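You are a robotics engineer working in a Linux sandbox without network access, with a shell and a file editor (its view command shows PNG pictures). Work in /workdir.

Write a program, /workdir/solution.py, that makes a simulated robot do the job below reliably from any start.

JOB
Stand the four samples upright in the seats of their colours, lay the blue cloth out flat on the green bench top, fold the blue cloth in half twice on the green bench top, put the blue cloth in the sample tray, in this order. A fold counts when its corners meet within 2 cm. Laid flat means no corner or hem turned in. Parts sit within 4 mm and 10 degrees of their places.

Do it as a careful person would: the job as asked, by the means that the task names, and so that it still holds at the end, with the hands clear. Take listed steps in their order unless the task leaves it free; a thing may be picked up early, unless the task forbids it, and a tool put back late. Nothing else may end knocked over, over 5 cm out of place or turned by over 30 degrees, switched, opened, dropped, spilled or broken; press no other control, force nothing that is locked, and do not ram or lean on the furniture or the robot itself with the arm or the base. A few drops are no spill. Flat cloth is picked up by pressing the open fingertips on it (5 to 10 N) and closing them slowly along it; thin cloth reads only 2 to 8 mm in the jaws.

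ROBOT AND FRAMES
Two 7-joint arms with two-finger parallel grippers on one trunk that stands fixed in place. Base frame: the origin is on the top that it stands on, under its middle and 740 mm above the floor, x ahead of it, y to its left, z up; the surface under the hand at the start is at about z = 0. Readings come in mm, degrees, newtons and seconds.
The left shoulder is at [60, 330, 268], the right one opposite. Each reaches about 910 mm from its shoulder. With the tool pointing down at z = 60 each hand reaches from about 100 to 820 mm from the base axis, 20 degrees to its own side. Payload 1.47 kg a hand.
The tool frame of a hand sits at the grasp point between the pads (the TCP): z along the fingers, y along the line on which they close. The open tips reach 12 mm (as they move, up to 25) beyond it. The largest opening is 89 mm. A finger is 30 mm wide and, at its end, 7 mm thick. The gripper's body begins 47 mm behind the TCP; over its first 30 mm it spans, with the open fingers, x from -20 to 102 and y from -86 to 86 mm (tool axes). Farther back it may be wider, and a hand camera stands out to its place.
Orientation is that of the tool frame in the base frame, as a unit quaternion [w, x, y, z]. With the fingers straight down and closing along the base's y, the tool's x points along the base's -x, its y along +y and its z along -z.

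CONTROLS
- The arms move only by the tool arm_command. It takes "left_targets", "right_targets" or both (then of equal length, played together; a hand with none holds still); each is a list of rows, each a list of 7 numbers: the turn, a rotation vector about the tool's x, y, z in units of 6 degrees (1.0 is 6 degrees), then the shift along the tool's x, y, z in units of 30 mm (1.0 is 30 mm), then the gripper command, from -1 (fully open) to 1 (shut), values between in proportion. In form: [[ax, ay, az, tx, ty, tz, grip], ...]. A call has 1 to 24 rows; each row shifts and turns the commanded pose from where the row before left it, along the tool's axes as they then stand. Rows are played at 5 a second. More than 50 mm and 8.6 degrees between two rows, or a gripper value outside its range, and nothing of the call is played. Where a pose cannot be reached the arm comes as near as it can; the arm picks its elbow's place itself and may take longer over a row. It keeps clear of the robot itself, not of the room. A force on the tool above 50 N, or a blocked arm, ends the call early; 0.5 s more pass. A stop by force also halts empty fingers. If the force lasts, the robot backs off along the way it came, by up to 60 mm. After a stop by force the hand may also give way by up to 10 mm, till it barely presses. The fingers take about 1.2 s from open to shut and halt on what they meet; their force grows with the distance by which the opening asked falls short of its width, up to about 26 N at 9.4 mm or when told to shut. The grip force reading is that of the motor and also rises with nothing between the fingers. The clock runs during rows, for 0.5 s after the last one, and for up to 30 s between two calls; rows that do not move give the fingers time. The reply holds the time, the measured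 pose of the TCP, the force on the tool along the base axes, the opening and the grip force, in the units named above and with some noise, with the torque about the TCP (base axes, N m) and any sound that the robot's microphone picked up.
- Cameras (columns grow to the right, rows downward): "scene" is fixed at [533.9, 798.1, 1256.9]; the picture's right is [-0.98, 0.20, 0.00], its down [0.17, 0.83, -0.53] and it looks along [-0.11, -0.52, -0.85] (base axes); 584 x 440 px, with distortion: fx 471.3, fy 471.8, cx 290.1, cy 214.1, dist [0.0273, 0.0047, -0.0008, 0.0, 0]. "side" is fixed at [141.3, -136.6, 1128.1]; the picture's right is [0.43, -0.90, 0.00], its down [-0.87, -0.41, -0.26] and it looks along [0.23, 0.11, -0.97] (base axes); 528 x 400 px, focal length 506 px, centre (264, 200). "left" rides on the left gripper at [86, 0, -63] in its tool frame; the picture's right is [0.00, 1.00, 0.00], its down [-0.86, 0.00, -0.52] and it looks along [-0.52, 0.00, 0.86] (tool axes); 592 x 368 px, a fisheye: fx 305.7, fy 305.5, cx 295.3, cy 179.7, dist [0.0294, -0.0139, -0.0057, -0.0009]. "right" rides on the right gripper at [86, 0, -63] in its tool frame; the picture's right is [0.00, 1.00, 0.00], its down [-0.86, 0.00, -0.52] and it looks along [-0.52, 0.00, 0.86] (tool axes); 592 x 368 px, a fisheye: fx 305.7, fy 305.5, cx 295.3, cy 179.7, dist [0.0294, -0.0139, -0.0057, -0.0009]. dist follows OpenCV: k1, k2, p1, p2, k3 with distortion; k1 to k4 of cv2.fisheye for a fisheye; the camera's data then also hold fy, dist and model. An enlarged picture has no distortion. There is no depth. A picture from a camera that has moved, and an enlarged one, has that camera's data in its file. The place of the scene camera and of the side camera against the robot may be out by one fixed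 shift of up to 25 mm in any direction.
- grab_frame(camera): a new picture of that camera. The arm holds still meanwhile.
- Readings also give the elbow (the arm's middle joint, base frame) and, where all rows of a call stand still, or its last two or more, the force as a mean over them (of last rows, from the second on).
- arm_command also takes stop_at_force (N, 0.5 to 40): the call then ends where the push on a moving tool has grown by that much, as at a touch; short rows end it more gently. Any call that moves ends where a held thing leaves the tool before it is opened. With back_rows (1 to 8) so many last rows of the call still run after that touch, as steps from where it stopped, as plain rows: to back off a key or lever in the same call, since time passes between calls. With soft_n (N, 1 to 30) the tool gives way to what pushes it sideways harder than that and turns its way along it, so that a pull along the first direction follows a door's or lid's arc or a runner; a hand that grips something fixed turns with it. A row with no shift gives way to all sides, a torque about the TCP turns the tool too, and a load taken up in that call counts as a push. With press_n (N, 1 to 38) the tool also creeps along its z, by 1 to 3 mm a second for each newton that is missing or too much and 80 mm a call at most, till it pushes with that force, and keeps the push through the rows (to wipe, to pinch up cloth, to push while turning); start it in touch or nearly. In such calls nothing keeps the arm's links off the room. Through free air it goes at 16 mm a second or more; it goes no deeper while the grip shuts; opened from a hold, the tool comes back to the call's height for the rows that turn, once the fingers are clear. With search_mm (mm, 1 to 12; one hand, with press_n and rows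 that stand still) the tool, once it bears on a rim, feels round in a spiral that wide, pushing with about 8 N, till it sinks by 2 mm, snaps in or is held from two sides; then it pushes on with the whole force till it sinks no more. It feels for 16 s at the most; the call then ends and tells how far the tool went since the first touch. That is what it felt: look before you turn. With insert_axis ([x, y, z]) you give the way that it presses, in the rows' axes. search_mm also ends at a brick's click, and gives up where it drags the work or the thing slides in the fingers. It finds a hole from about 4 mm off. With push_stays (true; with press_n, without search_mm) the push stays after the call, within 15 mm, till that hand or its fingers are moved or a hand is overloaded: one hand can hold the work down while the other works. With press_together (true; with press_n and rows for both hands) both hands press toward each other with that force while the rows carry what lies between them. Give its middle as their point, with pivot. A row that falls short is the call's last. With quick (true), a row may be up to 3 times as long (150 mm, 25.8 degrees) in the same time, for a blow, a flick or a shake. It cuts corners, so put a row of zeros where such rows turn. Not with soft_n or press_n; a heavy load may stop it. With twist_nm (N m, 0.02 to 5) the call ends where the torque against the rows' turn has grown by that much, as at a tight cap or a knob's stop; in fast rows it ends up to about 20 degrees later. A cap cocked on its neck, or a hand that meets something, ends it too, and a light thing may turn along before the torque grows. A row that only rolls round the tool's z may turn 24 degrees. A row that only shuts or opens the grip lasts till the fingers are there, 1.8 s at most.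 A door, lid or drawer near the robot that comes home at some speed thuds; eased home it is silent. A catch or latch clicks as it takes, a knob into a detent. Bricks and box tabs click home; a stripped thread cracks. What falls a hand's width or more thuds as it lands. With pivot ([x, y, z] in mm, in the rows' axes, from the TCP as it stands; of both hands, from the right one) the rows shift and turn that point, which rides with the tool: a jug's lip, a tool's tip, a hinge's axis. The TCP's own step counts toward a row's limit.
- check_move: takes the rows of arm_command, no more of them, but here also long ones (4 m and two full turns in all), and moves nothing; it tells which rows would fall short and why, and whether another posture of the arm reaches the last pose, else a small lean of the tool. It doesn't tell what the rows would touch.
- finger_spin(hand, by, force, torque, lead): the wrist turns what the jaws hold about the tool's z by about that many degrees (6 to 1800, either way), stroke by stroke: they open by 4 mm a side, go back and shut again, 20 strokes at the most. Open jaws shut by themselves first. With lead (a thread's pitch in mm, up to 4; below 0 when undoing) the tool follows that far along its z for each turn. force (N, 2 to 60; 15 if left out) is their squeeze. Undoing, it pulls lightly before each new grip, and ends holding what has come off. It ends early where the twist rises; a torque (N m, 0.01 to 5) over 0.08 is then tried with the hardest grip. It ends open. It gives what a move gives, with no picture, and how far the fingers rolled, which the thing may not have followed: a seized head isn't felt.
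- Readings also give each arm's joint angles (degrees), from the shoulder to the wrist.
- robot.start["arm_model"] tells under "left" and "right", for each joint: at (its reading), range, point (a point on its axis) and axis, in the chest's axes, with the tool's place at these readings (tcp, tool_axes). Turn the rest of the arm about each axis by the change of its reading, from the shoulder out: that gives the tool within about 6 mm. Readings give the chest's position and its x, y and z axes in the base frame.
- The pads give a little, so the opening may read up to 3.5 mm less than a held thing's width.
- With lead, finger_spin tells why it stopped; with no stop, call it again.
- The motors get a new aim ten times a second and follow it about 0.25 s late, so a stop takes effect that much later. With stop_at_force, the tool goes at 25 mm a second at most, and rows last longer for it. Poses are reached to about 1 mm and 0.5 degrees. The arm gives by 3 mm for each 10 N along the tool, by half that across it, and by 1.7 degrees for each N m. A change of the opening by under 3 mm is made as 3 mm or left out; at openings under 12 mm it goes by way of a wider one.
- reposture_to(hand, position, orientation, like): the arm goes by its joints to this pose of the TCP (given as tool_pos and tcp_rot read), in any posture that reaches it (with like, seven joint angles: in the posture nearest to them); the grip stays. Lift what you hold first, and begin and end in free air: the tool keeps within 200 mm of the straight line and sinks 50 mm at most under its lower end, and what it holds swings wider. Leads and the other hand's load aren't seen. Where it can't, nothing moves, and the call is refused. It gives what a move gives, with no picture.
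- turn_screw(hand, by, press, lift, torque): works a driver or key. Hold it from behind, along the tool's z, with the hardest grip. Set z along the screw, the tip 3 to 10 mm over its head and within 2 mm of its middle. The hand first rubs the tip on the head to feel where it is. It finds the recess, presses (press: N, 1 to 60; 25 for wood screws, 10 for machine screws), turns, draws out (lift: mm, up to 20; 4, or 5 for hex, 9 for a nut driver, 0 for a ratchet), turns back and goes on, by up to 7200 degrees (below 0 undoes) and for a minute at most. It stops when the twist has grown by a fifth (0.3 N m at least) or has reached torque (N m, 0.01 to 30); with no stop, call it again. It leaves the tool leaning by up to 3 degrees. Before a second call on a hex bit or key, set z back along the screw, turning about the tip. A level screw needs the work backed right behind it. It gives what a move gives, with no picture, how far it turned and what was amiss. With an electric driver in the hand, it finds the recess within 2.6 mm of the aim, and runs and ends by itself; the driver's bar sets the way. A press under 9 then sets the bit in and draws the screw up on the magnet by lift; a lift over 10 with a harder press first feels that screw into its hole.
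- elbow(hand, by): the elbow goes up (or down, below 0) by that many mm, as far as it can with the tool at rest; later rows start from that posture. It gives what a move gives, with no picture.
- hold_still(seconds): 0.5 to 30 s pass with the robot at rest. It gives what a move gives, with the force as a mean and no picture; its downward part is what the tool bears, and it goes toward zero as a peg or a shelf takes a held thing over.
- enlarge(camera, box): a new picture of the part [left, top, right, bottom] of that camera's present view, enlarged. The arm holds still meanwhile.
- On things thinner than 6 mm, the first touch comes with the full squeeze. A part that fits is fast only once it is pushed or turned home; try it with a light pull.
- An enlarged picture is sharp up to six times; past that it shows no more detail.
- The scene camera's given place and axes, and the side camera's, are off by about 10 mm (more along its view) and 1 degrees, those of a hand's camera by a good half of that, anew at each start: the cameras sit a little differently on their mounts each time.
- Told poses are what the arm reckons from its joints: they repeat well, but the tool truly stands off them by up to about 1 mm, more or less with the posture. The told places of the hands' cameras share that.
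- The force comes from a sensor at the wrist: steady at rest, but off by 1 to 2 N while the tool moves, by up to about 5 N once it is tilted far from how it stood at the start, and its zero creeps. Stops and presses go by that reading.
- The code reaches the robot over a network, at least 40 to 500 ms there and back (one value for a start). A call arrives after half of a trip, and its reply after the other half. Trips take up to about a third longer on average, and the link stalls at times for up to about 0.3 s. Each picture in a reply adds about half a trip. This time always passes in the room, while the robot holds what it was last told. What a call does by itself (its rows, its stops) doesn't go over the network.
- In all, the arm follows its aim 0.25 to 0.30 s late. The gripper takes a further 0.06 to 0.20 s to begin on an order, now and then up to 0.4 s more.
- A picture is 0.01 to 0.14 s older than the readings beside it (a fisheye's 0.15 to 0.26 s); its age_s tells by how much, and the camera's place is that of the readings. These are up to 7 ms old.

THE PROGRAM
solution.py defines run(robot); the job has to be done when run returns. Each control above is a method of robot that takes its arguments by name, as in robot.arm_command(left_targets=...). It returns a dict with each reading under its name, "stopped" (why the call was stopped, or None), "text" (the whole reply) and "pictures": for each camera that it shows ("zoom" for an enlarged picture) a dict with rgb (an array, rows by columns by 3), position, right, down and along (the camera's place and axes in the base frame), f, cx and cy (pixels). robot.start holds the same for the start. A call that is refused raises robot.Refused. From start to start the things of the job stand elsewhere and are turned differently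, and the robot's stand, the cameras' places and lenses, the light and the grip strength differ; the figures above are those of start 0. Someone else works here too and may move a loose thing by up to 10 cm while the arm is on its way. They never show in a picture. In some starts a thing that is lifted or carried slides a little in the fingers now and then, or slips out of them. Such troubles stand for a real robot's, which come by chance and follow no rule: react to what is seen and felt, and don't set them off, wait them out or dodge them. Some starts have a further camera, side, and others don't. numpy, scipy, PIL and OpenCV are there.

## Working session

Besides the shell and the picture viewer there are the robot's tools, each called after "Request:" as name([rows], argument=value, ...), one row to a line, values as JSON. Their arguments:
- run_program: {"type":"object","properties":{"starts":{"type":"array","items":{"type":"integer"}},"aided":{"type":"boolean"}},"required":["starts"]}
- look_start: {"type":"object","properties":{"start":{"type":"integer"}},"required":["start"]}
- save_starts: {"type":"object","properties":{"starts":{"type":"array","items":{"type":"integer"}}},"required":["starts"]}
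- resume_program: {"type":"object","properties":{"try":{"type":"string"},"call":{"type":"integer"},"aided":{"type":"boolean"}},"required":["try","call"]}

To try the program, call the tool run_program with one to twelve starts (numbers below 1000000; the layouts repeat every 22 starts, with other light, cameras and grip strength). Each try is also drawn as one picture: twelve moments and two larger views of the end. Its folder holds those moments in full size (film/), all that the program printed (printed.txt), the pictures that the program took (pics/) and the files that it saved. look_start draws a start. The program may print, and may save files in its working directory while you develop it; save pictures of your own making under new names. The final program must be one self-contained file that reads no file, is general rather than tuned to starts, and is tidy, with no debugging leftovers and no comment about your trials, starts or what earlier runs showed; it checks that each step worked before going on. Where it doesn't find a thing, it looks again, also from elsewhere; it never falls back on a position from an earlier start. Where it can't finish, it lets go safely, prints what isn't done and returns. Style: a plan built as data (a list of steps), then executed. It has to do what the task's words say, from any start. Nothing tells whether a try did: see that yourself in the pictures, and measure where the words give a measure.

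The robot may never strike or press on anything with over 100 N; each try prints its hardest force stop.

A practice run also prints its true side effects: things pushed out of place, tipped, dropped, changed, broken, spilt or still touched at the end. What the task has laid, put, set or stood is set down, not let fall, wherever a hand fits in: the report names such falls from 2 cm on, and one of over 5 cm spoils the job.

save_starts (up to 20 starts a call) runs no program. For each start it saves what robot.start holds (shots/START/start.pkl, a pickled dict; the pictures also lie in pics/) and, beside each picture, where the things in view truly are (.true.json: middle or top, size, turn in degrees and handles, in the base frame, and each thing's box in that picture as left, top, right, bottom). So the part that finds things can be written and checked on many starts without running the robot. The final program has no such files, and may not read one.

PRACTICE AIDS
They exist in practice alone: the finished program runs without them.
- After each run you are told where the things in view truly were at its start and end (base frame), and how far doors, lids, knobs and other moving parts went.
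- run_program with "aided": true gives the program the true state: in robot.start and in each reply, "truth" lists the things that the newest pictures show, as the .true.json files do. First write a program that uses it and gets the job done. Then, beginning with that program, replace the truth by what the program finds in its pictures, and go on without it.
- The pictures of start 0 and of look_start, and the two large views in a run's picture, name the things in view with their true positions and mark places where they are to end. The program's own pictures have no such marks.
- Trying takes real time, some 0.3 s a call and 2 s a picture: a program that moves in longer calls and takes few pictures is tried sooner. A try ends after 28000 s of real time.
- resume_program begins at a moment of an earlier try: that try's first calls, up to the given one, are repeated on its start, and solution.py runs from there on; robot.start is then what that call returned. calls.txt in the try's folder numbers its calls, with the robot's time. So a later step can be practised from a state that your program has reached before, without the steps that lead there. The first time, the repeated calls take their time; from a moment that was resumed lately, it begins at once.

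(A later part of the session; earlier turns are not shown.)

View /workdir/v/m.png

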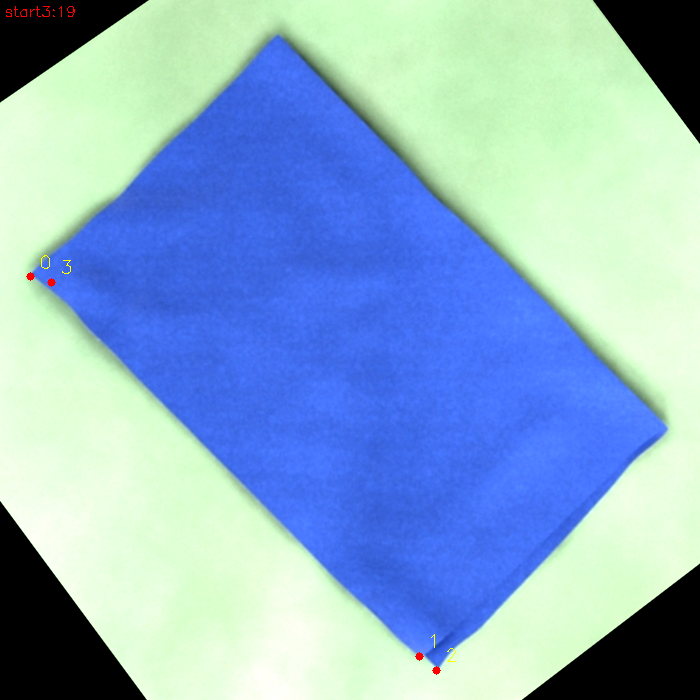

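```bash
cd /workdir && wc -l src/*.py && cat src/a_base.py src/b_arms.py
```

```text
  162 src/a_base.py
  145 src/b_arms.py
  132 src/c_tray.py
  250 src/d_samples.py
  108 src/e_shape.py
  324 src/f_cloth.py
   58 src/hook.py
 1179 total
"""Seats four samples, lays a cloth flat, folds it twice and puts it in the sample tray.

Lengths are in mm, angles in degrees, places in the robot's base frame. Everything is
measured with the left hand's camera, whose mount is calibrated on the tray first.
"""
import re
from collections import namedtuple
from functools import cached_property
from itertools import combinations, product

import cv2
import numpy as np
from scipy.optimize import least_squares
from scipy.spatial.transform import Rotation


class Failure(Exception):
    """A step cannot be finished."""


# ---------------------------------------------------------------- geometry

DOWN = np.diag([-1.0, 1.0, -1.0])
UP = np.array([0.0, 0.0, 1.0])


def norm(v):
    return np.linalg.norm(v, axis=-1)


def unit(v):
    return np.asarray(v, float) / norm(v)


def wrap(angle, period=360):
    return (angle + period / 2) % period - period / 2


def heading(v):
    return np.degrees(np.arctan2(v[1], v[0]))


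def toward(angle):
    return np.stack([np.cos(np.radians(angle)), np.sin(np.radians(angle))], -1)


def across(v):
    return np.array([-v[1], v[0]])


def turned(points, angle):
    return np.asarray(points, float) @ toward(np.array([angle, angle + 90]))


def at(xy, z):
    xy = np.asarray(xy, float)[..., :2]
    return np.concatenate([xy, np.full(xy.shape[:-1] + (1,), float(z))], -1)


def spin(vector):
    return Rotation.from_rotvec(vector, degrees=True).as_matrix()


def ramp(value, low, high):
    return np.clip((value - low) / (high - low), 0, 1)


def pointing(yaw, pitch=0.0):
    """Fingers down, the camera's side facing yaw + 180 and raised by pitch."""
    return spin(yaw * UP) @ spin([0, pitch, 0]) @ DOWN


def leaning(yaw, side, lean):
    """Fingers down, the finger on the given side raised by lean."""
    return spin(lean * at(-across(side), 0)) @ pointing(yaw)


def yaw_and_lean(rotation):
    axis = np.cross(-UP, rotation[:, 2])
    lean = axis / (norm(axis) + 1e-12) * np.degrees(np.arctan2(norm(axis), -rotation[2, 2]))
    return heading((spin(-lean) @ rotation @ DOWN)[:, 0]), lean


# ---------------------------------------------------------------- pictures

class View:
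    """A picture with its camera; mount (turn, shift in the camera's axes) corrects the told pose."""

    def __init__(self, picture, mount=np.zeros(6)):
        self.picture = picture
        self.rgb = picture['rgb']
        told = np.array([picture['right'], picture['down'], picture['along']], float).T
        self.axes = told @ spin(mount[:3])
        self.eye = np.array(picture['position'], float) + told @ mount[3:]
        self.focal = np.array([picture['f'], picture.get('fy', picture['f'])])
        self.centre = np.array([picture['cx'], picture['cy']])
        self.fisheye = picture['dist'] if picture.get('model') == 'fisheye' else None

    def pixels(self, points):
        q = (np.asarray(points, float) - self.eye) @ self.axes
        if self.fisheye is None:
            return q[..., :2] / np.maximum(q[..., 2:], 1e-3) * self.focal + self.centre
        radius = norm(q[..., :2]) + 1e-9
        angle = np.arctan2(radius, q[..., 2])
        bent = angle * np.polyval([*self.fisheye[::-1], 1], angle ** 2)
        return q[..., :2] * (bent / radius)[..., None] * self.focal + self.centre

    def cast(self, points, z):
        """Where the lines of sight through the points meet the level z."""
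        ray = np.asarray(points, float) - self.eye
        return self.eye[:2] + ray[..., :2] * (z - self.eye[2]) / ray[..., 2:]

    def plan(self, grid, z, image=None):
        """The picture, or an image of its size, laid out on a grid at the level z."""
        uv = self.pixels(at(grid.points(), z)).astype(np.float32)
        return cv2.remap(self.rgb if image is None else image, uv[..., 0], uv[..., 1], cv2.INTER_LINEAR)


class Grid:
    """A square raster on the bench; columns run along x, rows along y."""

    def __init__(self, centre, half, step):
        self.step = step
        self.size = 2 * int(np.ceil(half / step)) + 1
        self.origin = np.asarray(centre, float)[:2] - self.size // 2 * step

    def points(self):
        return self.place(np.stack(np.meshgrid(*[np.arange(self.size)] * 2), -1))

    def place(self, cell):
        return self.origin + np.asarray(cell) * self.step

    def cell(self, xy):
        return (np.asarray(xy)[..., :2] - self.origin) / self.step

    def fill(self, *polygons):
        mask = np.zeros((self.size, self.size), np.uint8)
        for polygon in polygons:
            cv2.fillPoly(mask, [np.round(self.cell(polygon) * 16).astype(np.int32)], 1, shift=4)
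        return mask

    def peak(self, score):
        """The place, finer than a cell, and the height of a score's maximum."""
        inner = score[1:-1, 1:-1]
        row, column = np.add(np.unravel_index(inner.argmax(), inner.shape), 1)
        lines = score[row, column - 1:column + 2], score[row - 1:row + 2, column]
        fine = [np.clip((c - a) / (4 * b - 2 * a - 2 * c + 1e-9), -0.5, 0.5) for a, b, c in lines]
        return self.place(np.add([column, row], fine)), float(score[row, column])


def depth_inside(mask, step):
    """Signed distance to a mask's border, positive inside."""
    inside, outside = (cv2.distanceTransform(m, cv2.DIST_L2, 5) for m in (mask, 1 - mask))
    return np.where(mask > 0, inside - 0.5, 0.5 - outside) * step


def hull(points):
    return cv2.convexHull(np.asarray(points, np.float32))[:, 0].astype(float)


def correlate(image, template):
    return cv2.filter2D(image, -1, template.astype(np.float32), borderType=cv2.BORDER_CONSTANT)


# ---------------------------------------------------------------- the arms

HANDS = ('left', 'right')
SIDE = {'left': 1, 'right': -1}
SHOULDER = {'left': np.array([60.0, 330.0]), 'right': np.array([60.0, -330.0])}
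CAMERA = np.array([86.0, 0.0, -63.0])
WIDE = 89

# A point on a hand's way; what is None stays as it is.
Way = namedtuple('Way', 'place rotation opening', defaults=(None, None, None))


def tip_reach(opening):
    """How far the fingertips stand beyond the TCP."""
    return 12 + 13 * np.sqrt(max(0, 1 - (opening / WIDE) ** 2))


def wrist(hand, place, rotation):
    """The wrist's offset from the shoulder, seen from above."""
    return (place - 247 * rotation[:, 2])[:2] - SHOULDER[hand]


def twist(hand, place, rotation):
    """How far the wrist is turned from the middle of its range, where the camera faces outward."""
    return wrap(yaw_and_lean(rotation)[0] - heading(wrist(hand, place, rotation)) - 180)


def posed(state):
    return spin(state[4:7]) @ pointing(state[3])


def row(start, end):
    """The robot's row that leads from one state (place, yaw, lean, opening) to the next."""
    rotation = posed(start)
    turn = Rotation.from_matrix(rotation.T @ posed(end)).as_rotvec(degrees=True)
    return np.r_[turn / 6, (end - start)[:3] @ rotation / 30, np.clip(1 - 2 * end[7] / WIDE, -1, 1)].tolist()


class Arms:
    """Turns ways through the base frame into the robot's rows and keeps its latest readings."""

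    def __init__(self, robot):
        self.robot = robot
        self.readings = robot.start
        self.asked = {hand: self.opening(hand) for hand in HANDS}
        self.ahead = {}

    def place(self, hand):
        return np.array(self.readings[hand + '_tool_pos'], float)

    def rotation(self, hand):
        return Rotation.from_quat(np.roll(self.readings[hand + '_tcp_rot'], -1)).as_matrix()

    def opening(self, hand):
        return self.readings[hand + '_opening']

    def states(self, hand, ways):
        """Place, yaw, lean and opening along the ways, the yaw kept clear of the wrist's stop."""
        place, rotation = self.place(hand), self.rotation(hand)
        yaw, lean = yaw_and_lean(rotation)
        bearing = heading(wrist(hand, place, rotation))
        rough = bearing + 180 + SIDE[hand] * self.readings[hand + '_joint angles'][6]
        states = [np.r_[place, rough + wrap(yaw - rough), lean, self.asked[hand]]]
        for way in ways:
            state = states[-1].copy()
            if way.place is not None:
                state[:3] = way.place
            if way.rotation is not None:
                state[4:7] = yaw_and_lean(way.rotation)[1]
                state[3] = (heading(wrist(hand, state[:3], way.rotation)) + 180
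                            + twist(hand, state[:3], way.rotation))
            if way.opening is not None:
                state[7] = way.opening
            states.append(state)
        return np.array(states)

    def move(self, ways, step=45, rows=1, **options):
        """Plays equally many ways for each hand named, and returns why it stopped early, or None.

        Each call starts from the measured poses; the ways that were not played are left in self.ahead.
        """
        self.ahead = {hand: [Way(s[:3], posed(s), s[7]) for s in self.states(hand, some)[1:]]
                      for hand, some in ways.items()}
        while any(self.ahead.values()):
            paths = {hand: self.states(hand, some) for hand, some in self.ahead.items()}
            legs = np.diff(list(paths.values()), axis=1)
            needed = np.maximum(norm(legs[..., :3]) / step, (abs(legs[..., 3]) + norm(legs[..., 4:7])) / 8.4)
            counts = np.maximum(np.ceil(needed.max(0) - 0.01), rows).astype(int)
            targets = {}
            for hand, path in paths.items():
                fine = [path[0]] + [s for a, b, n in zip(path, path[1:], counts) for s in np.linspace(a, b, n + 1)[1:]]
                targets[hand + '_targets'] = [row(a, b) for a, b in zip(fine, fine[1:25])]
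                self.asked[hand] = fine[:25][-1][7]
            self.readings = self.robot.arm_command(**targets, **options)
            stop = re.search(r'row (\d+)', self.readings['stopped'] or '')
            played = np.sum(np.cumsum(counts) <= (int(stop[1]) - 1 if stop else 24))
            self.ahead = {hand: some[played:] for hand, some in self.ahead.items()}
            CHECK(self, paths, options)  #dev
            if self.readings['stopped']:
                return self.readings['stopped']
        return None

    def arrives(self, ways, step=45, within=6):
        """Plays ways, and tells whether the hands came to their ends."""
        return not self.move(ways, step) and all(norm(self.place(hand) - some[-1].place) < within
                                                 for hand, some in ways.items())

    def go(self, hand, *ways, **options):
        return self.move({hand: ways}, **options)

    def shift(self, hand, by, opening=None, **options):
        return self.go(hand, Way(self.place(hand) + by, opening=opening), **options)

    def settle(self, goals, within):
        """Corrects what the hands lack of their goals, and returns how far off they stay."""
        for tries_left in (3, 2, 1, 0):
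            error = max(norm((self.place(hand) - goal.place) * [1, 1, 0.5]) for hand, goal in goals.items())
            if error <= within or not tries_left:
                return error
            self.move({hand: [goal, Way()] for hand, goal in goals.items()}, step=25)

    def arc(self, hand, goal, height, legs=6):
        """Ways up to a safe height, round the shoulder and down to the goal."""
        start = self.place(hand)
        ends = np.array([[norm(p[:2] - SHOULDER[hand]), heading(p[:2] - SHOULDER[hand]), max(p[2], height)]
                         for p in (start, goal.place)])
        states = self.states(hand, [goal])
        ways = [Way(at(start, ends[0, 2]))]
        for part in np.linspace(0, 1, legs + 1)[1:]:
            radius, bearing, z = ends[0] + part * (ends[1] - ends[0])
            state = states[0] + part * (states[1] - states[0])
            ways.append(Way(at(SHOULDER[hand] + radius * toward(bearing), z), posed(state)))
        return ways + [goal]

    def travel(self, goals, height, within=4):
        self.move({hand: self.arc(hand, goal, height) for hand, goal in goals.items()})
        return self.settle(goals, within)

    def picture(self, camera, box=None):
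        self.readings = self.robot.hold_still(seconds=0.5)
        if box is None:
            return self.robot.grab_frame(camera=camera)['pictures'][camera]
        return self.robot.enlarge(camera=camera, box=box)['pictures']['zoom']
```

```bash
cd /workdir && cat src/f_cloth.py
```

```text
# ---------------------------------------------------------------- handling the cloth

PARK = {hand: Way(np.array([300, 480 * side, 330]), pointing(180 + 30 * side), WIDE) for hand, side in SIDE.items()}
LANE = 120
MOVES = 12

# The fingers close at a spot; inward is the side on which the cloth is to trail.
Spot = namedtuple('Spot', 'place inward yaw', defaults=(None,))
# how far inside the edge; the opening at first and the inner pad's share of it; lean; press; least thickness
Pinch = namedtuple('Pinch', 'depth width share lean force least')
TIP = Pinch(48, 42, 0, (0, 0), 7, 1.2)
MIDDLE = Pinch(0, 42, 0.5, (0, 0), 7, 1.2)
ONE_HEM = Pinch(33, 37, 0, (0, 0), 6, 1.2)
TWO_HEMS = Pinch(48, 56, 0, (3, 6), 8, 2.7)
FOUR_HEMS = Pinch(58, 66, 0, (5, 8), 9, 4.9)


def pad_way(spot, opening, z, lean=0, share=0):
    """The hand at a spot with its fingertips at the level z; share is the inner pad's part of the opening."""
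    rotation = leaning(spot.yaw, spot.inward, lean)
    middle = at(spot.place + spot.inward * opening * (share - 0.5), z)
    return Way(middle - rotation[:, 2] * tip_reach(opening), rotation, opening)


def middle_of(spots):
    return np.mean([spot.place for spot in spots.values()], 0)


def moved(spots, place, turn):
    """The spots, turned about their middle and with that at a place."""
    return {hand: Spot(place[:2] + turned(spot.place - middle_of(spots), turn), turned(spot.inward, turn), spot.yaw + turn)
            for hand, spot in spots.items()}


def ways_along(spots, path):
    """The hands' ways that take the spots along a path of places and turns."""
    steps = [(moved(spots, place, turn), place[2]) for place, turn in path]
    return {hand: [Way(at(some[hand].place, z), pointing(some[hand].yaw)) for some, z in steps] for hand in spots}


def lifting(spots, place, turn):
    """The path on which the cloth is lifted, turned and brought to a place."""
    start = middle_of(spots)
    return [(at(start + part * (place[:2] - start), rise * place[2]), part * turn)
            for part, rise in ((0, 0.3), (0.25, 0.6), (0.5, 0.82), (0.75, 0.96), (1, 1))]


def laying(start, end, top, turn):
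    """The path that lays a hanging cloth down: gentle enough for its lower edge to trail and not tuck under."""
    return [(at(np.add(start, part * np.subtract(end, start)), 30 + rise * (top - 30)), turn)
            for part, rise in ((0, 1.07), (0, 1), (0.2, 0.88), (0.88, 0.09), (1, 0))]


def with_yaws(spots, path=()):
    """Turns each hand the one of its two ways round that spares the wrists and keeps the cameras apart."""
    def strain(choice):
        ways = ways_along(choice, [(at(middle_of(spots), 0), 0), *path])
        twists = [np.abs(np.unwrap([twist(hand, *way[:2]) for way in ways[hand]], period=360)).max() for hand in spots]
        total = sum(most + 5 * max(0, most - 160) for most in twists)
        if len(spots) == 2:
            line = spots['left'].place - spots['right'].place
            facing = sum(max(0, SIDE[hand] * toward(spot.yaw) @ unit(line)) for hand, spot in choice.items())
            total += 20 * max(0, 150 + 45 * facing + 20 * (facing > 1.2) - norm(line))
        return total

    options = ([spot._replace(yaw=heading(spot.inward) + side) for side in (90, -90)] for spot in spots.values())
    return min((dict(zip(spots, choice)) for choice in product(*options)), key=strain)


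def reach_lack(hand, place):
    """How far a place on the bench lies outside the ring that a hand reaches."""
    radius = norm(place[..., :2] - SHOULDER[hand])
    return np.maximum(0, np.maximum(215 - radius, radius - 685))


def hardship(pair):
    """How badly two spots lie for the hands: out of their reach, or with the arms close together."""
    left, right = (np.linspace(SHOULDER[hand], spot.place, 20) for hand, spot in pair.items())
    cramped = max(0, 200 - norm(left[:, None] - right).min())
    return 3 * sum(reach_lack(hand, spot.place) for hand, spot in pair.items()) + cramped


def share_out(*spots):
    return min((dict(zip(HANDS, pair)) for pair in (spots, spots[::-1])), key=hardship)


def tip_spot(corner):
    return Spot(corner.place + TIP.depth * corner.inward, corner.inward)


def hem_spots(hem):
    along = unit(hem.ends[1] - hem.ends[0])
    spots = []
    for end, cornered, sense in zip(hem.ends, hem.cornered, (1, -1)):
        place = end + sense * along * (16 if cornered else 20)
        bow = (hem.points[norm(hem.points - place).argmin()] - place) @ across(along) * (not cornered)
        spots.append(Spot(place + (ONE_HEM.depth + bow) * across(along), across(along)))
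    return share_out(*spots)


def ordered(quad, way):
    """A quad's corners, anticlockwise, from the edge that lies farthest back along a way."""
    return np.roll(quad, -np.argmin((quad + np.roll(quad, -1, 0)) @ way), 0)


class ClothWork:
    """Spreads the cloth, folds it and carries it."""

    def __init__(self, arms, eye):
        self.arms, self.eye = arms, eye
        self.shape = None
        self.tail = None

    def look(self, level=2):
        """Takes the hands off and looks at the cloth from above."""
        right = self.arms.place('right')
        if right[1] > -150:
            self.arms.go('right', Way(at(right, max(right[2], 120))), Way(np.array([max(right[0], 330), -220, 200])))
        for spot in ([330, -40], [250, -60], [400, 60]):
            self.eye.hover(np.array(spot), 690, pitch=28, other=PARK['right'])
            shape = Shape(self.eye.look(), level)
            if shape.spread:
                middle, radius = cv2.minEnclosingCircle(shape.outline.astype(np.float32))
                self.shape = Shape(self.eye.zoom(at(middle, level), radius + 25), level)
                LOG('look', self.shape.spread, CLOTH())  #dev
                return self.shape
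        raise Failure('the cloth was not found')

    def holding(self, hand):
        return TIP.least <= self.arms.opening(hand) < 10

    def touch(self, pose, force):
        """Sets the fingertips on the cloth, with an idle hand out of the way: whether that went as planned.

        pose gives the hands' ways for a level of the fingertips.
        """
        arms, goals = self.arms, pose(70)
        idle = {hand: PARK[hand] for hand in HANDS if hand not in goals and not self.holding(hand)}
        return (arms.travel(goals | idle, 95) < 6 and arms.arrives({hand: [way] for hand, way in pose(8).items()})
                and not arms.move({hand: [Way()] for hand in goals}, rows=4, press_n=force))

    def pinch(self, spots, how):
        """Presses the fingertips on the cloth and closes them."""
        def pose(z, part=0):
            lean = np.interp(part ** 2, (0, 1), how.lean)
            return {hand: pad_way(spot, how.width * (1 - part), z, lean, how.share) for hand, spot in spots.items()}

        arms = self.arms
        if self.touch(pose, how.force):
            steps = [pose(0, part) for part in np.linspace(0, 1, 7)[1:]]
            arms.move({hand: [step[hand]._replace(place=at(step[hand].place, arms.place(hand)[2])) for step in steps]
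                       for hand in spots}, press_n=how.force)
            arms.move({hand: [Way()] for hand in spots})
            ST(arms, 'pinched', *spots)  #dev
            return True
        return False

    def take(self, spots, how):
        """Pinches the cloth at the spots, more widely where that fails at first; lets go if it still does."""
        missing = spots
        for wider in (0, 6, 12):
            deeper = wider * (how.share == 0)
            trial = {hand: spot._replace(place=spot.place + deeper * spot.inward) for hand, spot in missing.items()}
            if not self.pinch(trial, how._replace(width=how.width + wider)):
                break
            missing = {hand: spots[hand] for hand in missing if not how.least <= self.arms.opening(hand) < 10}
            if not missing:
                return True
            self.let_go(missing, how)
        self.let_go(spots, how)
        return False

    def let_go(self, spots, how):
        """Opens the fingers the way they closed, and lifts the hands."""
        arms, width = self.arms, how.width + 4
        places = {hand: arms.place(hand) + at(spot.inward * width * (how.share - 0.5), 0) for hand, spot in spots.items()}
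        arms.move({hand: [Way(place, opening=width)] for hand, place in places.items()}, rows=5)
        arms.move({hand: [Way(at(place, max(place[2], 100)))] for hand, place in places.items()})

    def stroke(self, spots, length, rise=2.5, force=6):
        """Pins the cloth at the spots with one finger, and strokes outward with the other, just above it."""
        def pose(z, gap=14):
            return {hand: pad_way(spot, gap, z, -np.degrees(rise / (gap + 7))) for hand, spot in spots.items()}

        arms = self.arms
        if self.touch(pose, force):
            CS('pinned')  #dev
            levels = {hand: arms.place(hand)[2] - way.place[2] for hand, way in pose(0).items()}
            arms.move({hand: [pose(level, gap)[hand] for gap in np.linspace(14, length, 13)[1:]]
                       for hand, level in levels.items()}, press_n=force)
            CS('stroked')  #dev
        arms.move({hand: [Way(at(arms.place(hand), 100))] for hand in spots})

    def follow(self, spots, path, step):
        """Takes the held spots along a path, to its end even if the cloth slips out: where they then are."""
        ways = ways_along(spots, path)
        for _ in range(3):
            if not self.arms.move(ways, step):
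                break
            ways = self.arms.ahead
        return moved(spots, *path[-1])

    def drag(self, spot):
        """Hangs the cloth from one spot and draws it out along the bench."""
        start, end = np.array([175, 95]), np.array([570, -280])
        turn = wrap(heading(start - end) - heading(spot.inward), 180)
        path = [(at(spot.place, 150), 0), (at((spot.place + start) / 2 + [40, 0], 380), turn / 2),
                *laying(start, end, 465, turn)]
        spots = with_yaws({'right': spot}, path)
        if self.take(spots, TIP):
            self.let_go(self.follow(spots, path, 40), TIP)
            self.tail = unit(start - end)

    def stretch(self, spots):
        """Draws the hands apart until the cloth between them is taut: where the spots then are."""
        arms, y = self.arms, middle_of(spots)[1]
        if all(map(self.holding, HANDS)):
            arms.move({hand: [Way(arms.place(hand) * [1, 0, 1] + [0, y + SIDE[hand] * 230, 0])] for hand in HANDS},
                      step=5, stop_at_force=3)
            ST(arms, 'stretched', *HANDS)  #dev
        return {hand: spot._replace(place=arms.place(hand)[:2] - [0, SIDE[hand] * 3]) for hand, spot in spots.items()}

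    def lay(self, spots, how):
        """Hangs the cloth from two spots, stretched unless they lie on one hem, and lays it along the lane."""
        line = spots['left'].place - spots['right'].place
        turn, span = wrap(90 - heading(line)), norm(line)
        depth, width = np.ptp(turned(self.shape.outline, turn), axis=0)
        forward = how is TIP or turned(spots['left'].inward, turn)[0] < 0
        path = lifting(spots, at([370, LANE - max(span, 380 * (how is TIP)) / 2], 410), turn)
        spots = with_yaws(spots, path + laying((150, LANE - span / 2), (570, LANE - span / 2), 0, turn))
        if not self.take(spots, how):
            return
        spots = self.follow(spots, path, 40)
        if how is TIP:
            spots = self.stretch(spots)
            span = norm(spots['left'].place - spots['right'].place)
            top = np.interp(span, (300, 345, 400), (385, 315, 290))
        else:
            top = np.interp(span, (230, 350), (340, 315)) if width > depth else 385
        near = 80 + np.sqrt(max(120 ** 2, 212 ** 2 - (LANE - span - SHOULDER['right'][1]) ** 2))
        start, end = ((x, LANE - span / 2) for x in ((150, 570) if forward else (605, near)))
        LOG('  lay', forward, span, top)  #dev
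        self.let_go(self.follow(spots, laying(start, end, top, 0), 33), how)
        self.tail = unit(np.subtract(start, end))

    def heap_spot(self):
        """A spot well inside the heap that is easy to reach."""
        shape = self.shape
        depth = shape.sample(depth_inside(shape.mask, shape.grid.step), shape.body)
        awkward = reach_lack('right', shape.body) + np.maximum(0, 150 - norm(shape.body))
        place = shape.body[np.argmax(np.minimum(depth, 35) + 0.3 * shape.body[:, 0] - 2 * awkward)]
        inward = across(unit(place - SHOULDER['right']))
        return Spot(place + TIP.width / 2 * inward, inward)

    def open_further(self, stuck):
        """One move that opens the cloth: by a hem if one shows, else by two far tips, else by one."""
        shape, tail = self.shape, self.tail
        if tail is None or not shape.corners:
            return self.drag(self.heap_spot())

        def merit(hem):
            whole = all(hem.cornered) and min(abs(hem.length - np.array([BREADTH, LENGTH]))) < 22
            size = 500 - 60 * (hem.length > 345) if whole else min(hem.length, BREADTH)
            return size + sum(hem.ends) @ tail / 20 - whole * max(shape.bluntness(hem.ends)) - hardship(hem_spots(hem))

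        hems = [hem for hem in shape.hems() if 228 < hem.length < LENGTH + 20]
        tip = max(shape.corners, key=lambda corner: corner.place @ tail - 0.3 * corner.angle)
        others = [corner for corner in shape.corners if norm(tip_spot(corner).place - tip_spot(tip).place) > 200]
        if hems and not stuck:
            hem = max(hems, key=merit)
            LOG('HEM', hem.length, hem.cornered, near_truth(hem.ends[0]), near_truth(hem.ends[1]))  #dev
            self.lay(hem_spots(hem), ONE_HEM)
        elif others and not stuck:
            other = max(others, key=lambda corner: min(norm(corner.place - tip.place), 400) - corner.angle)
            LOG('ENDS', norm(other.place - tip.place), near_truth(tip.place), near_truth(other.place))  #dev
            self.lay(share_out(tip_spot(tip), tip_spot(other)), TIP)
        else:
            LOG('DRAG', near_truth(tip.place))  #dev
            self.drag(tip_spot(tip))

    def smooth_corner(self, quad, index):
        inward = unit(unit(quad[index - 1] - quad[index]) + unit(quad[index - 3] - quad[index]))
        hand = 'left' if quad[index][1] > quad[:, 1].mean() else 'right'
        self.stroke(with_yaws({hand: Spot(quad[index] + 62 * inward, inward)}), 78)

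    def spread(self):
        """Works on the cloth until it lies flat along the lane, with all its corners out."""
        best, idle, rounds = 0, 0, 0
        for _ in range(MOVES):
            shape = self.look()
            if shape.spread > 0.9:
                quad = ordered(shape.quad(), (1, 0))
                lack, blunt = shape.shortfall(quad), shape.bluntness(quad)
                bow = shape.shortfall(np.linspace(quad, np.roll(quad, -1, 0), 12)[1:-1].reshape(-1, 2)).max()
                LOG('quad', sides(quad), lack, blunt, bow, [near_truth(q) for q in quad], heading(quad[1] - quad[0]))  #dev
                square = max(abs(sides(quad) - [BREADTH, LENGTH] * 2)) < 10 and bow < 14 and max(lack) < 35
                if square and abs(heading(quad[0] - quad[1]) - 90) < 15:
                    rounds += 1
                    if not blunt.any() or rounds > 3 and max(lack[blunt > 0]) < 16:
                        return
                    if rounds % 2:
                        for index in np.flatnonzero(blunt):
                            self.smooth_corner(quad, index)
                        continue
            best, idle = (shape.spread, 0) if shape.spread > min(best + 0.03, 0.9) or idle == 3 else (best, idle + 1)
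            self.open_further(stuck=idle == 3)
        raise Failure('the cloth does not lie flat')

    def fold_once(self, start=(300, 70), end=(484, -114)):
        """Lifts the cloth by the middles of its long hems, so that the halves hang together, and lays it down."""
        tips = self.shape.tips(ordered(self.shape.quad(), (1, 0)))
        ends = {'left': (tips[0] + tips[3]) / 2, 'right': (tips[1] + tips[2]) / 2}
        line = unit(ends['left'] - ends['right'])
        spots = {hand: Spot(end - SIDE[hand] * 17 * line, across(line)) for hand, end in ends.items()}
        turn = wrap(heading(np.subtract(start, end)) - heading(across(line)), 180)
        path = [(at(middle_of(spots), 120), 0), (at(middle_of(spots), 215), 0), *laying(start, end, 208, turn)]
        spots = with_yaws(spots, path)
        if self.take(spots, MIDDLE):
            CS('taken')  #dev
            spots = self.follow(spots, path, 20)
            ST(self.arms, 'laid', *HANDS); CS('laid')  #dev
            self.let_go(spots, MIDDLE)
```

```bash
cd /workdir && cat src/e_shape.py; cat dev/f_cloth_old.txt | sed -n '/def fold/,$p'
```

```text
# ---------------------------------------------------------------- seeing the cloth

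LENGTH, BREADTH = 386, 310

# its place, the way into the cloth, the angle that the cloth fills round it, and its index in the outline
Corner = namedtuple('Corner', 'place inward angle index')
# its ends, anticlockwise, the outline along it, its length, and which of its ends are corners
Hem = namedtuple('Hem', 'ends points length cornered')


class Shape:
    """The cloth's outline on the bench; it runs anticlockwise, and is empty if no cloth is in view."""

    def __init__(self, view, level=2):
        self.grid = Grid([300, -100], 400, 1.5)
        r, g, b = np.moveaxis(cv2.GaussianBlur(view.rgb.astype(np.float32), (0, 0), 0.8), -1, 0)
        blue = view.plan(self.grid, level, (b - g) / (r + g + b + 30))
        x, y = np.moveaxis(self.grid.points(), -1, 0)
        clear_of_mast = (x > 80) | (y < -60) & (x > -40)
        mask = cv2.morphologyEx(np.uint8((blue > 0.03) & clear_of_mast), cv2.MORPH_OPEN, np.ones((3, 3)))
        contours = cv2.findContours(mask, cv2.RETR_EXTERNAL, cv2.CHAIN_APPROX_NONE)[0]
        outlines = [self.grid.place(c[::-1, 0]) for c in contours if cv2.contourArea(c) > 2000]
        self.outline = max(outlines, key=lambda o: self.grid.fill(o)[blue > 0.12].sum(), default=np.zeros((0, 2)))
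        self.mask = self.grid.fill(self.outline) if outlines else 0 * mask
        self.body = self.grid.points()[self.mask > 0]
        self.spread = len(self.body) * self.grid.step ** 2 / (LENGTH * BREADTH)

    def sample(self, image, points):
        column, row = np.moveaxis(np.clip(np.round(self.grid.cell(points)).astype(int), 0, self.grid.size - 1), -1, 0)
        return image[row, column]

    def angles(self, radius):
        """The angle that the cloth fills within a radius, at each point of the outline."""
        disc = norm(Grid([0, 0], radius, self.grid.step).points()) <= radius
        return 360 * self.sample(correlate(self.mask.astype(np.float32), disc / disc.sum()), self.outline)

    @cached_property
    def corners(self):
        near, far = self.angles(24), self.angles(50)
        found = []
        for index in np.argsort(near + far / 2):
            place = self.outline[index]
            if near[index] + far[index] / 2 < 228 and all(norm(place - corner.place) > 30 for corner in found):
                inward = unit(self.body[norm(self.body - place) < 40].mean(0) - place)
                found.append(Corner(place, inward, far[index], index))
        return found

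    def straight_run(self, corner, sense):
        """The outline from just past a corner on, forward or back, as far as it runs straight."""
        points = np.roll(self.outline, -corner.index, 0)[sense * np.arange(len(self.outline) // 2)]
        points = points[np.argmax(norm(points - corner.place) > 22):]
        for end in range(10, len(points), 2):
            bow = abs((points[:end] - points[0]) @ across(unit(points[end] - points[0])))
            if bow.max() > 5 + 0.025 * norm(points[end] - points[0]):
                return points[:max(bow.argmax(), end - 25) + 1]
        return points

    def hems(self):
        """The straight edges that begin at what looks like one of the cloth's own corners."""
        square = []
        for corner in self.corners:
            runs = [self.straight_run(corner, sense) for sense in (1, -1)]
            if min(norm(run[-1] - run[0]) for run in runs) > 50:
                ways = [unit(run[:70][-1] - run[0]) for run in runs]
                if abs(wrap(heading(ways[1]) - heading(ways[0]) - 92)) < 17:
                    tip = runs[0][0] + ways[0] * np.linalg.solve(np.transpose(ways), runs[1][0] - runs[0][0])[0]
                    square.append((tip, runs))
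        hems = []
        for tip, runs in square:
            for run, sense in zip(runs, (1, -1)):
                others = [other for other, _ in square if norm(other - run[-1]) < 35]
                ends = [tip, others[0] if others else run[-1]]
                hems.append(Hem(ends[::sense], run, norm(ends[1] - tip), [True, bool(others)][::sense]))
        return hems

    def quad(self):
        """Where the four straight lines that fit the outline best meet, anticlockwise."""
        points = cv2.boxPoints(cv2.minAreaRect(self.outline.astype(np.float32))).astype(float)
        for width in (45, 15, 6):
            lines = []
            for a, b in zip(points, np.roll(points, -1, 0)):
                along, aside = ((self.outline - a) @ np.array([unit(b - a), across(unit(b - a))]).T).T
                near = self.outline[(abs(aside) < width) & (along > 15) & (along < norm(b - a) - 15)]
                fit = cv2.fitLine(np.vstack([near, a, b]).astype(np.float32), cv2.DIST_HUBER, 2, 0.01, 0.01)[:, 0]
                lines.append(np.r_[across(fit[:2]), -across(fit[:2]) @ fit[2:]])
            meets = np.cross(lines, np.roll(lines, 1, 0))
            points = meets[:, :2] / meets[:, 2:]
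        return points

    def tips(self, quad):
        """The outline's outermost points at a quad's corners."""
        outward = [unit(unit(quad[k] - quad[k - 1]) + unit(quad[k] - quad[k - 3])) for k in range(4)]
        return np.array([self.outline[np.argmax(self.outline @ way)] + 2 * way for way in outward])

    def bluntness(self, points):
        """By how many degrees the outline near each point is blunter than a corner that lies out."""
        angles, distances = self.angles(24), norm(np.asarray(points)[:, None] - self.outline)
        return np.array([max(0, angles[some < max(30, some.min() + 5)].min() - 127) for some in distances])

    def shortfall(self, points):
        """How far the points lie from the outline."""
        return norm(np.asarray(points)[:, None] - self.outline).min(1)


def sides(quad):
    return norm(np.roll(quad, -1, 0) - quad)
    def fold(self, number):
        """Carries one edge over on to the opposite one: whether the cloth then has the right size."""
        fold, arms = FOLDS[number], self.arms
        first, second, *opposite = ordered(self.shape.quad(), fold.way)
        along, far_along = unit(second - first), unit(opposite[0] - opposite[1])
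        half = norm(second - first) / 2 - 15
        spots = share_out(*(Spot((first + second) / 2 + side * half * along + fold.pinch.depth * across(along),
                                 across(along)) for side in (-1, 1)))
        ends = {hand: np.mean(opposite, 0) - fold.short * across(far_along)
                + np.sign((spot.place - (first + second) / 2) @ along) * half * far_along for hand, spot in spots.items()}
        spots = with_yaws(spots, {hand: [end] for hand, end in ends.items()})
        if not self.take(spots, fold.pinch):
            return False
        CS('taken')  #dev
        radius = np.mean([norm(ends[hand] - spot.place) for hand, spot in spots.items()]) / 2
        path = [*((part, 26 + rise * radius) for part, rise in FOLD_ARC), (1, fold.height)]
        held = self.follow({hand: [Way(at(spot.place + part * (ends[hand] - spot.place), z), pointing(spot.yaw))
                                   for part, z in path] for hand, spot in spots.items()}, 20)
        ST(arms, 'folded', *HANDS); CS('landed')  #dev
        inward = -across(far_along)
        self.let_go({hand: inward for hand in HANDS}, fold.opening)
        CS('released')  #dev
        if held:
            self.stroke({hand: Spot(ends[hand] + fold.pin * inward, inward, spots[hand].yaw) for hand in HANDS}, fold.stroke)
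        shape = self.look()
        quad = ordered(shape.quad(), (0, 1))
        LOG('FOLD', number, sides(quad), shape.shortfall(quad), GAPS(number))  #dev
        return held and max(abs(sides(quad) - fold.size * 2)) < 14

    def carry(self, tray):
        """Hangs the folded cloth from its four corners and lays it on the tray's floor."""
        arms = self.arms
        first, corner, *_ = ordered(self.shape.quad(), (-1, 0))
        along = unit(corner - first)
        spot = Spot(corner - 25 * along + FOUR_HEMS.depth * across(along), across(along))
        middle = self.shape.quad().mean(0)

        def placing(yaw):
            turn = yaw + 90 - heading(spot.inward)
            return tray.origin + turned(spot.place - middle, turn), toward(yaw + 90), turn

        def awkward(yaw):
            end, back, _ = placing(yaw)
            return reach_lack('left', end) + reach_lack('left', end + 150 * back) / 2 + 10 * (yaw != tray.yaw)

        end, back, turn = placing(min((tray.yaw, tray.yaw + 180), key=awkward))
        swing = heading(end - SHOULDER['left']) - heading(spot.place - SHOULDER['left'])
        turn = swing + wrap(turn - swing)
        spot = with_yaws({'left': spot}, {'left': [end, end + 150 * back]}, turn)['left']
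        if not self.take({'left': spot}, FOUR_HEMS):
            return False
        self.follow({'left': [Way(at(spot.place + 52 * spot.inward, 130), pointing(spot.yaw)),
                              Way(at(spot.place + 138 * spot.inward, 240)), Way(at(spot.place + 138 * spot.inward, 290))]}, 20)
        ST(arms, 'hangs', 'left')  #dev
        self.follow({'left': arms.arc('left', Way(at(end + 160 * back, 290), pointing(spot.yaw + turn)), 290)}, 25)
        held = self.follow({'left': [Way(at(end + run * back, FLOOR + z))
                                     for run, z in ((160, 225), (138, 172), (43, 86), (0, 34))]}, 15)
        ST(arms, 'in tray', 'left')  #dev
        self.let_go({'left': back}, FOUR_HEMS.width - 2)
        return held
```

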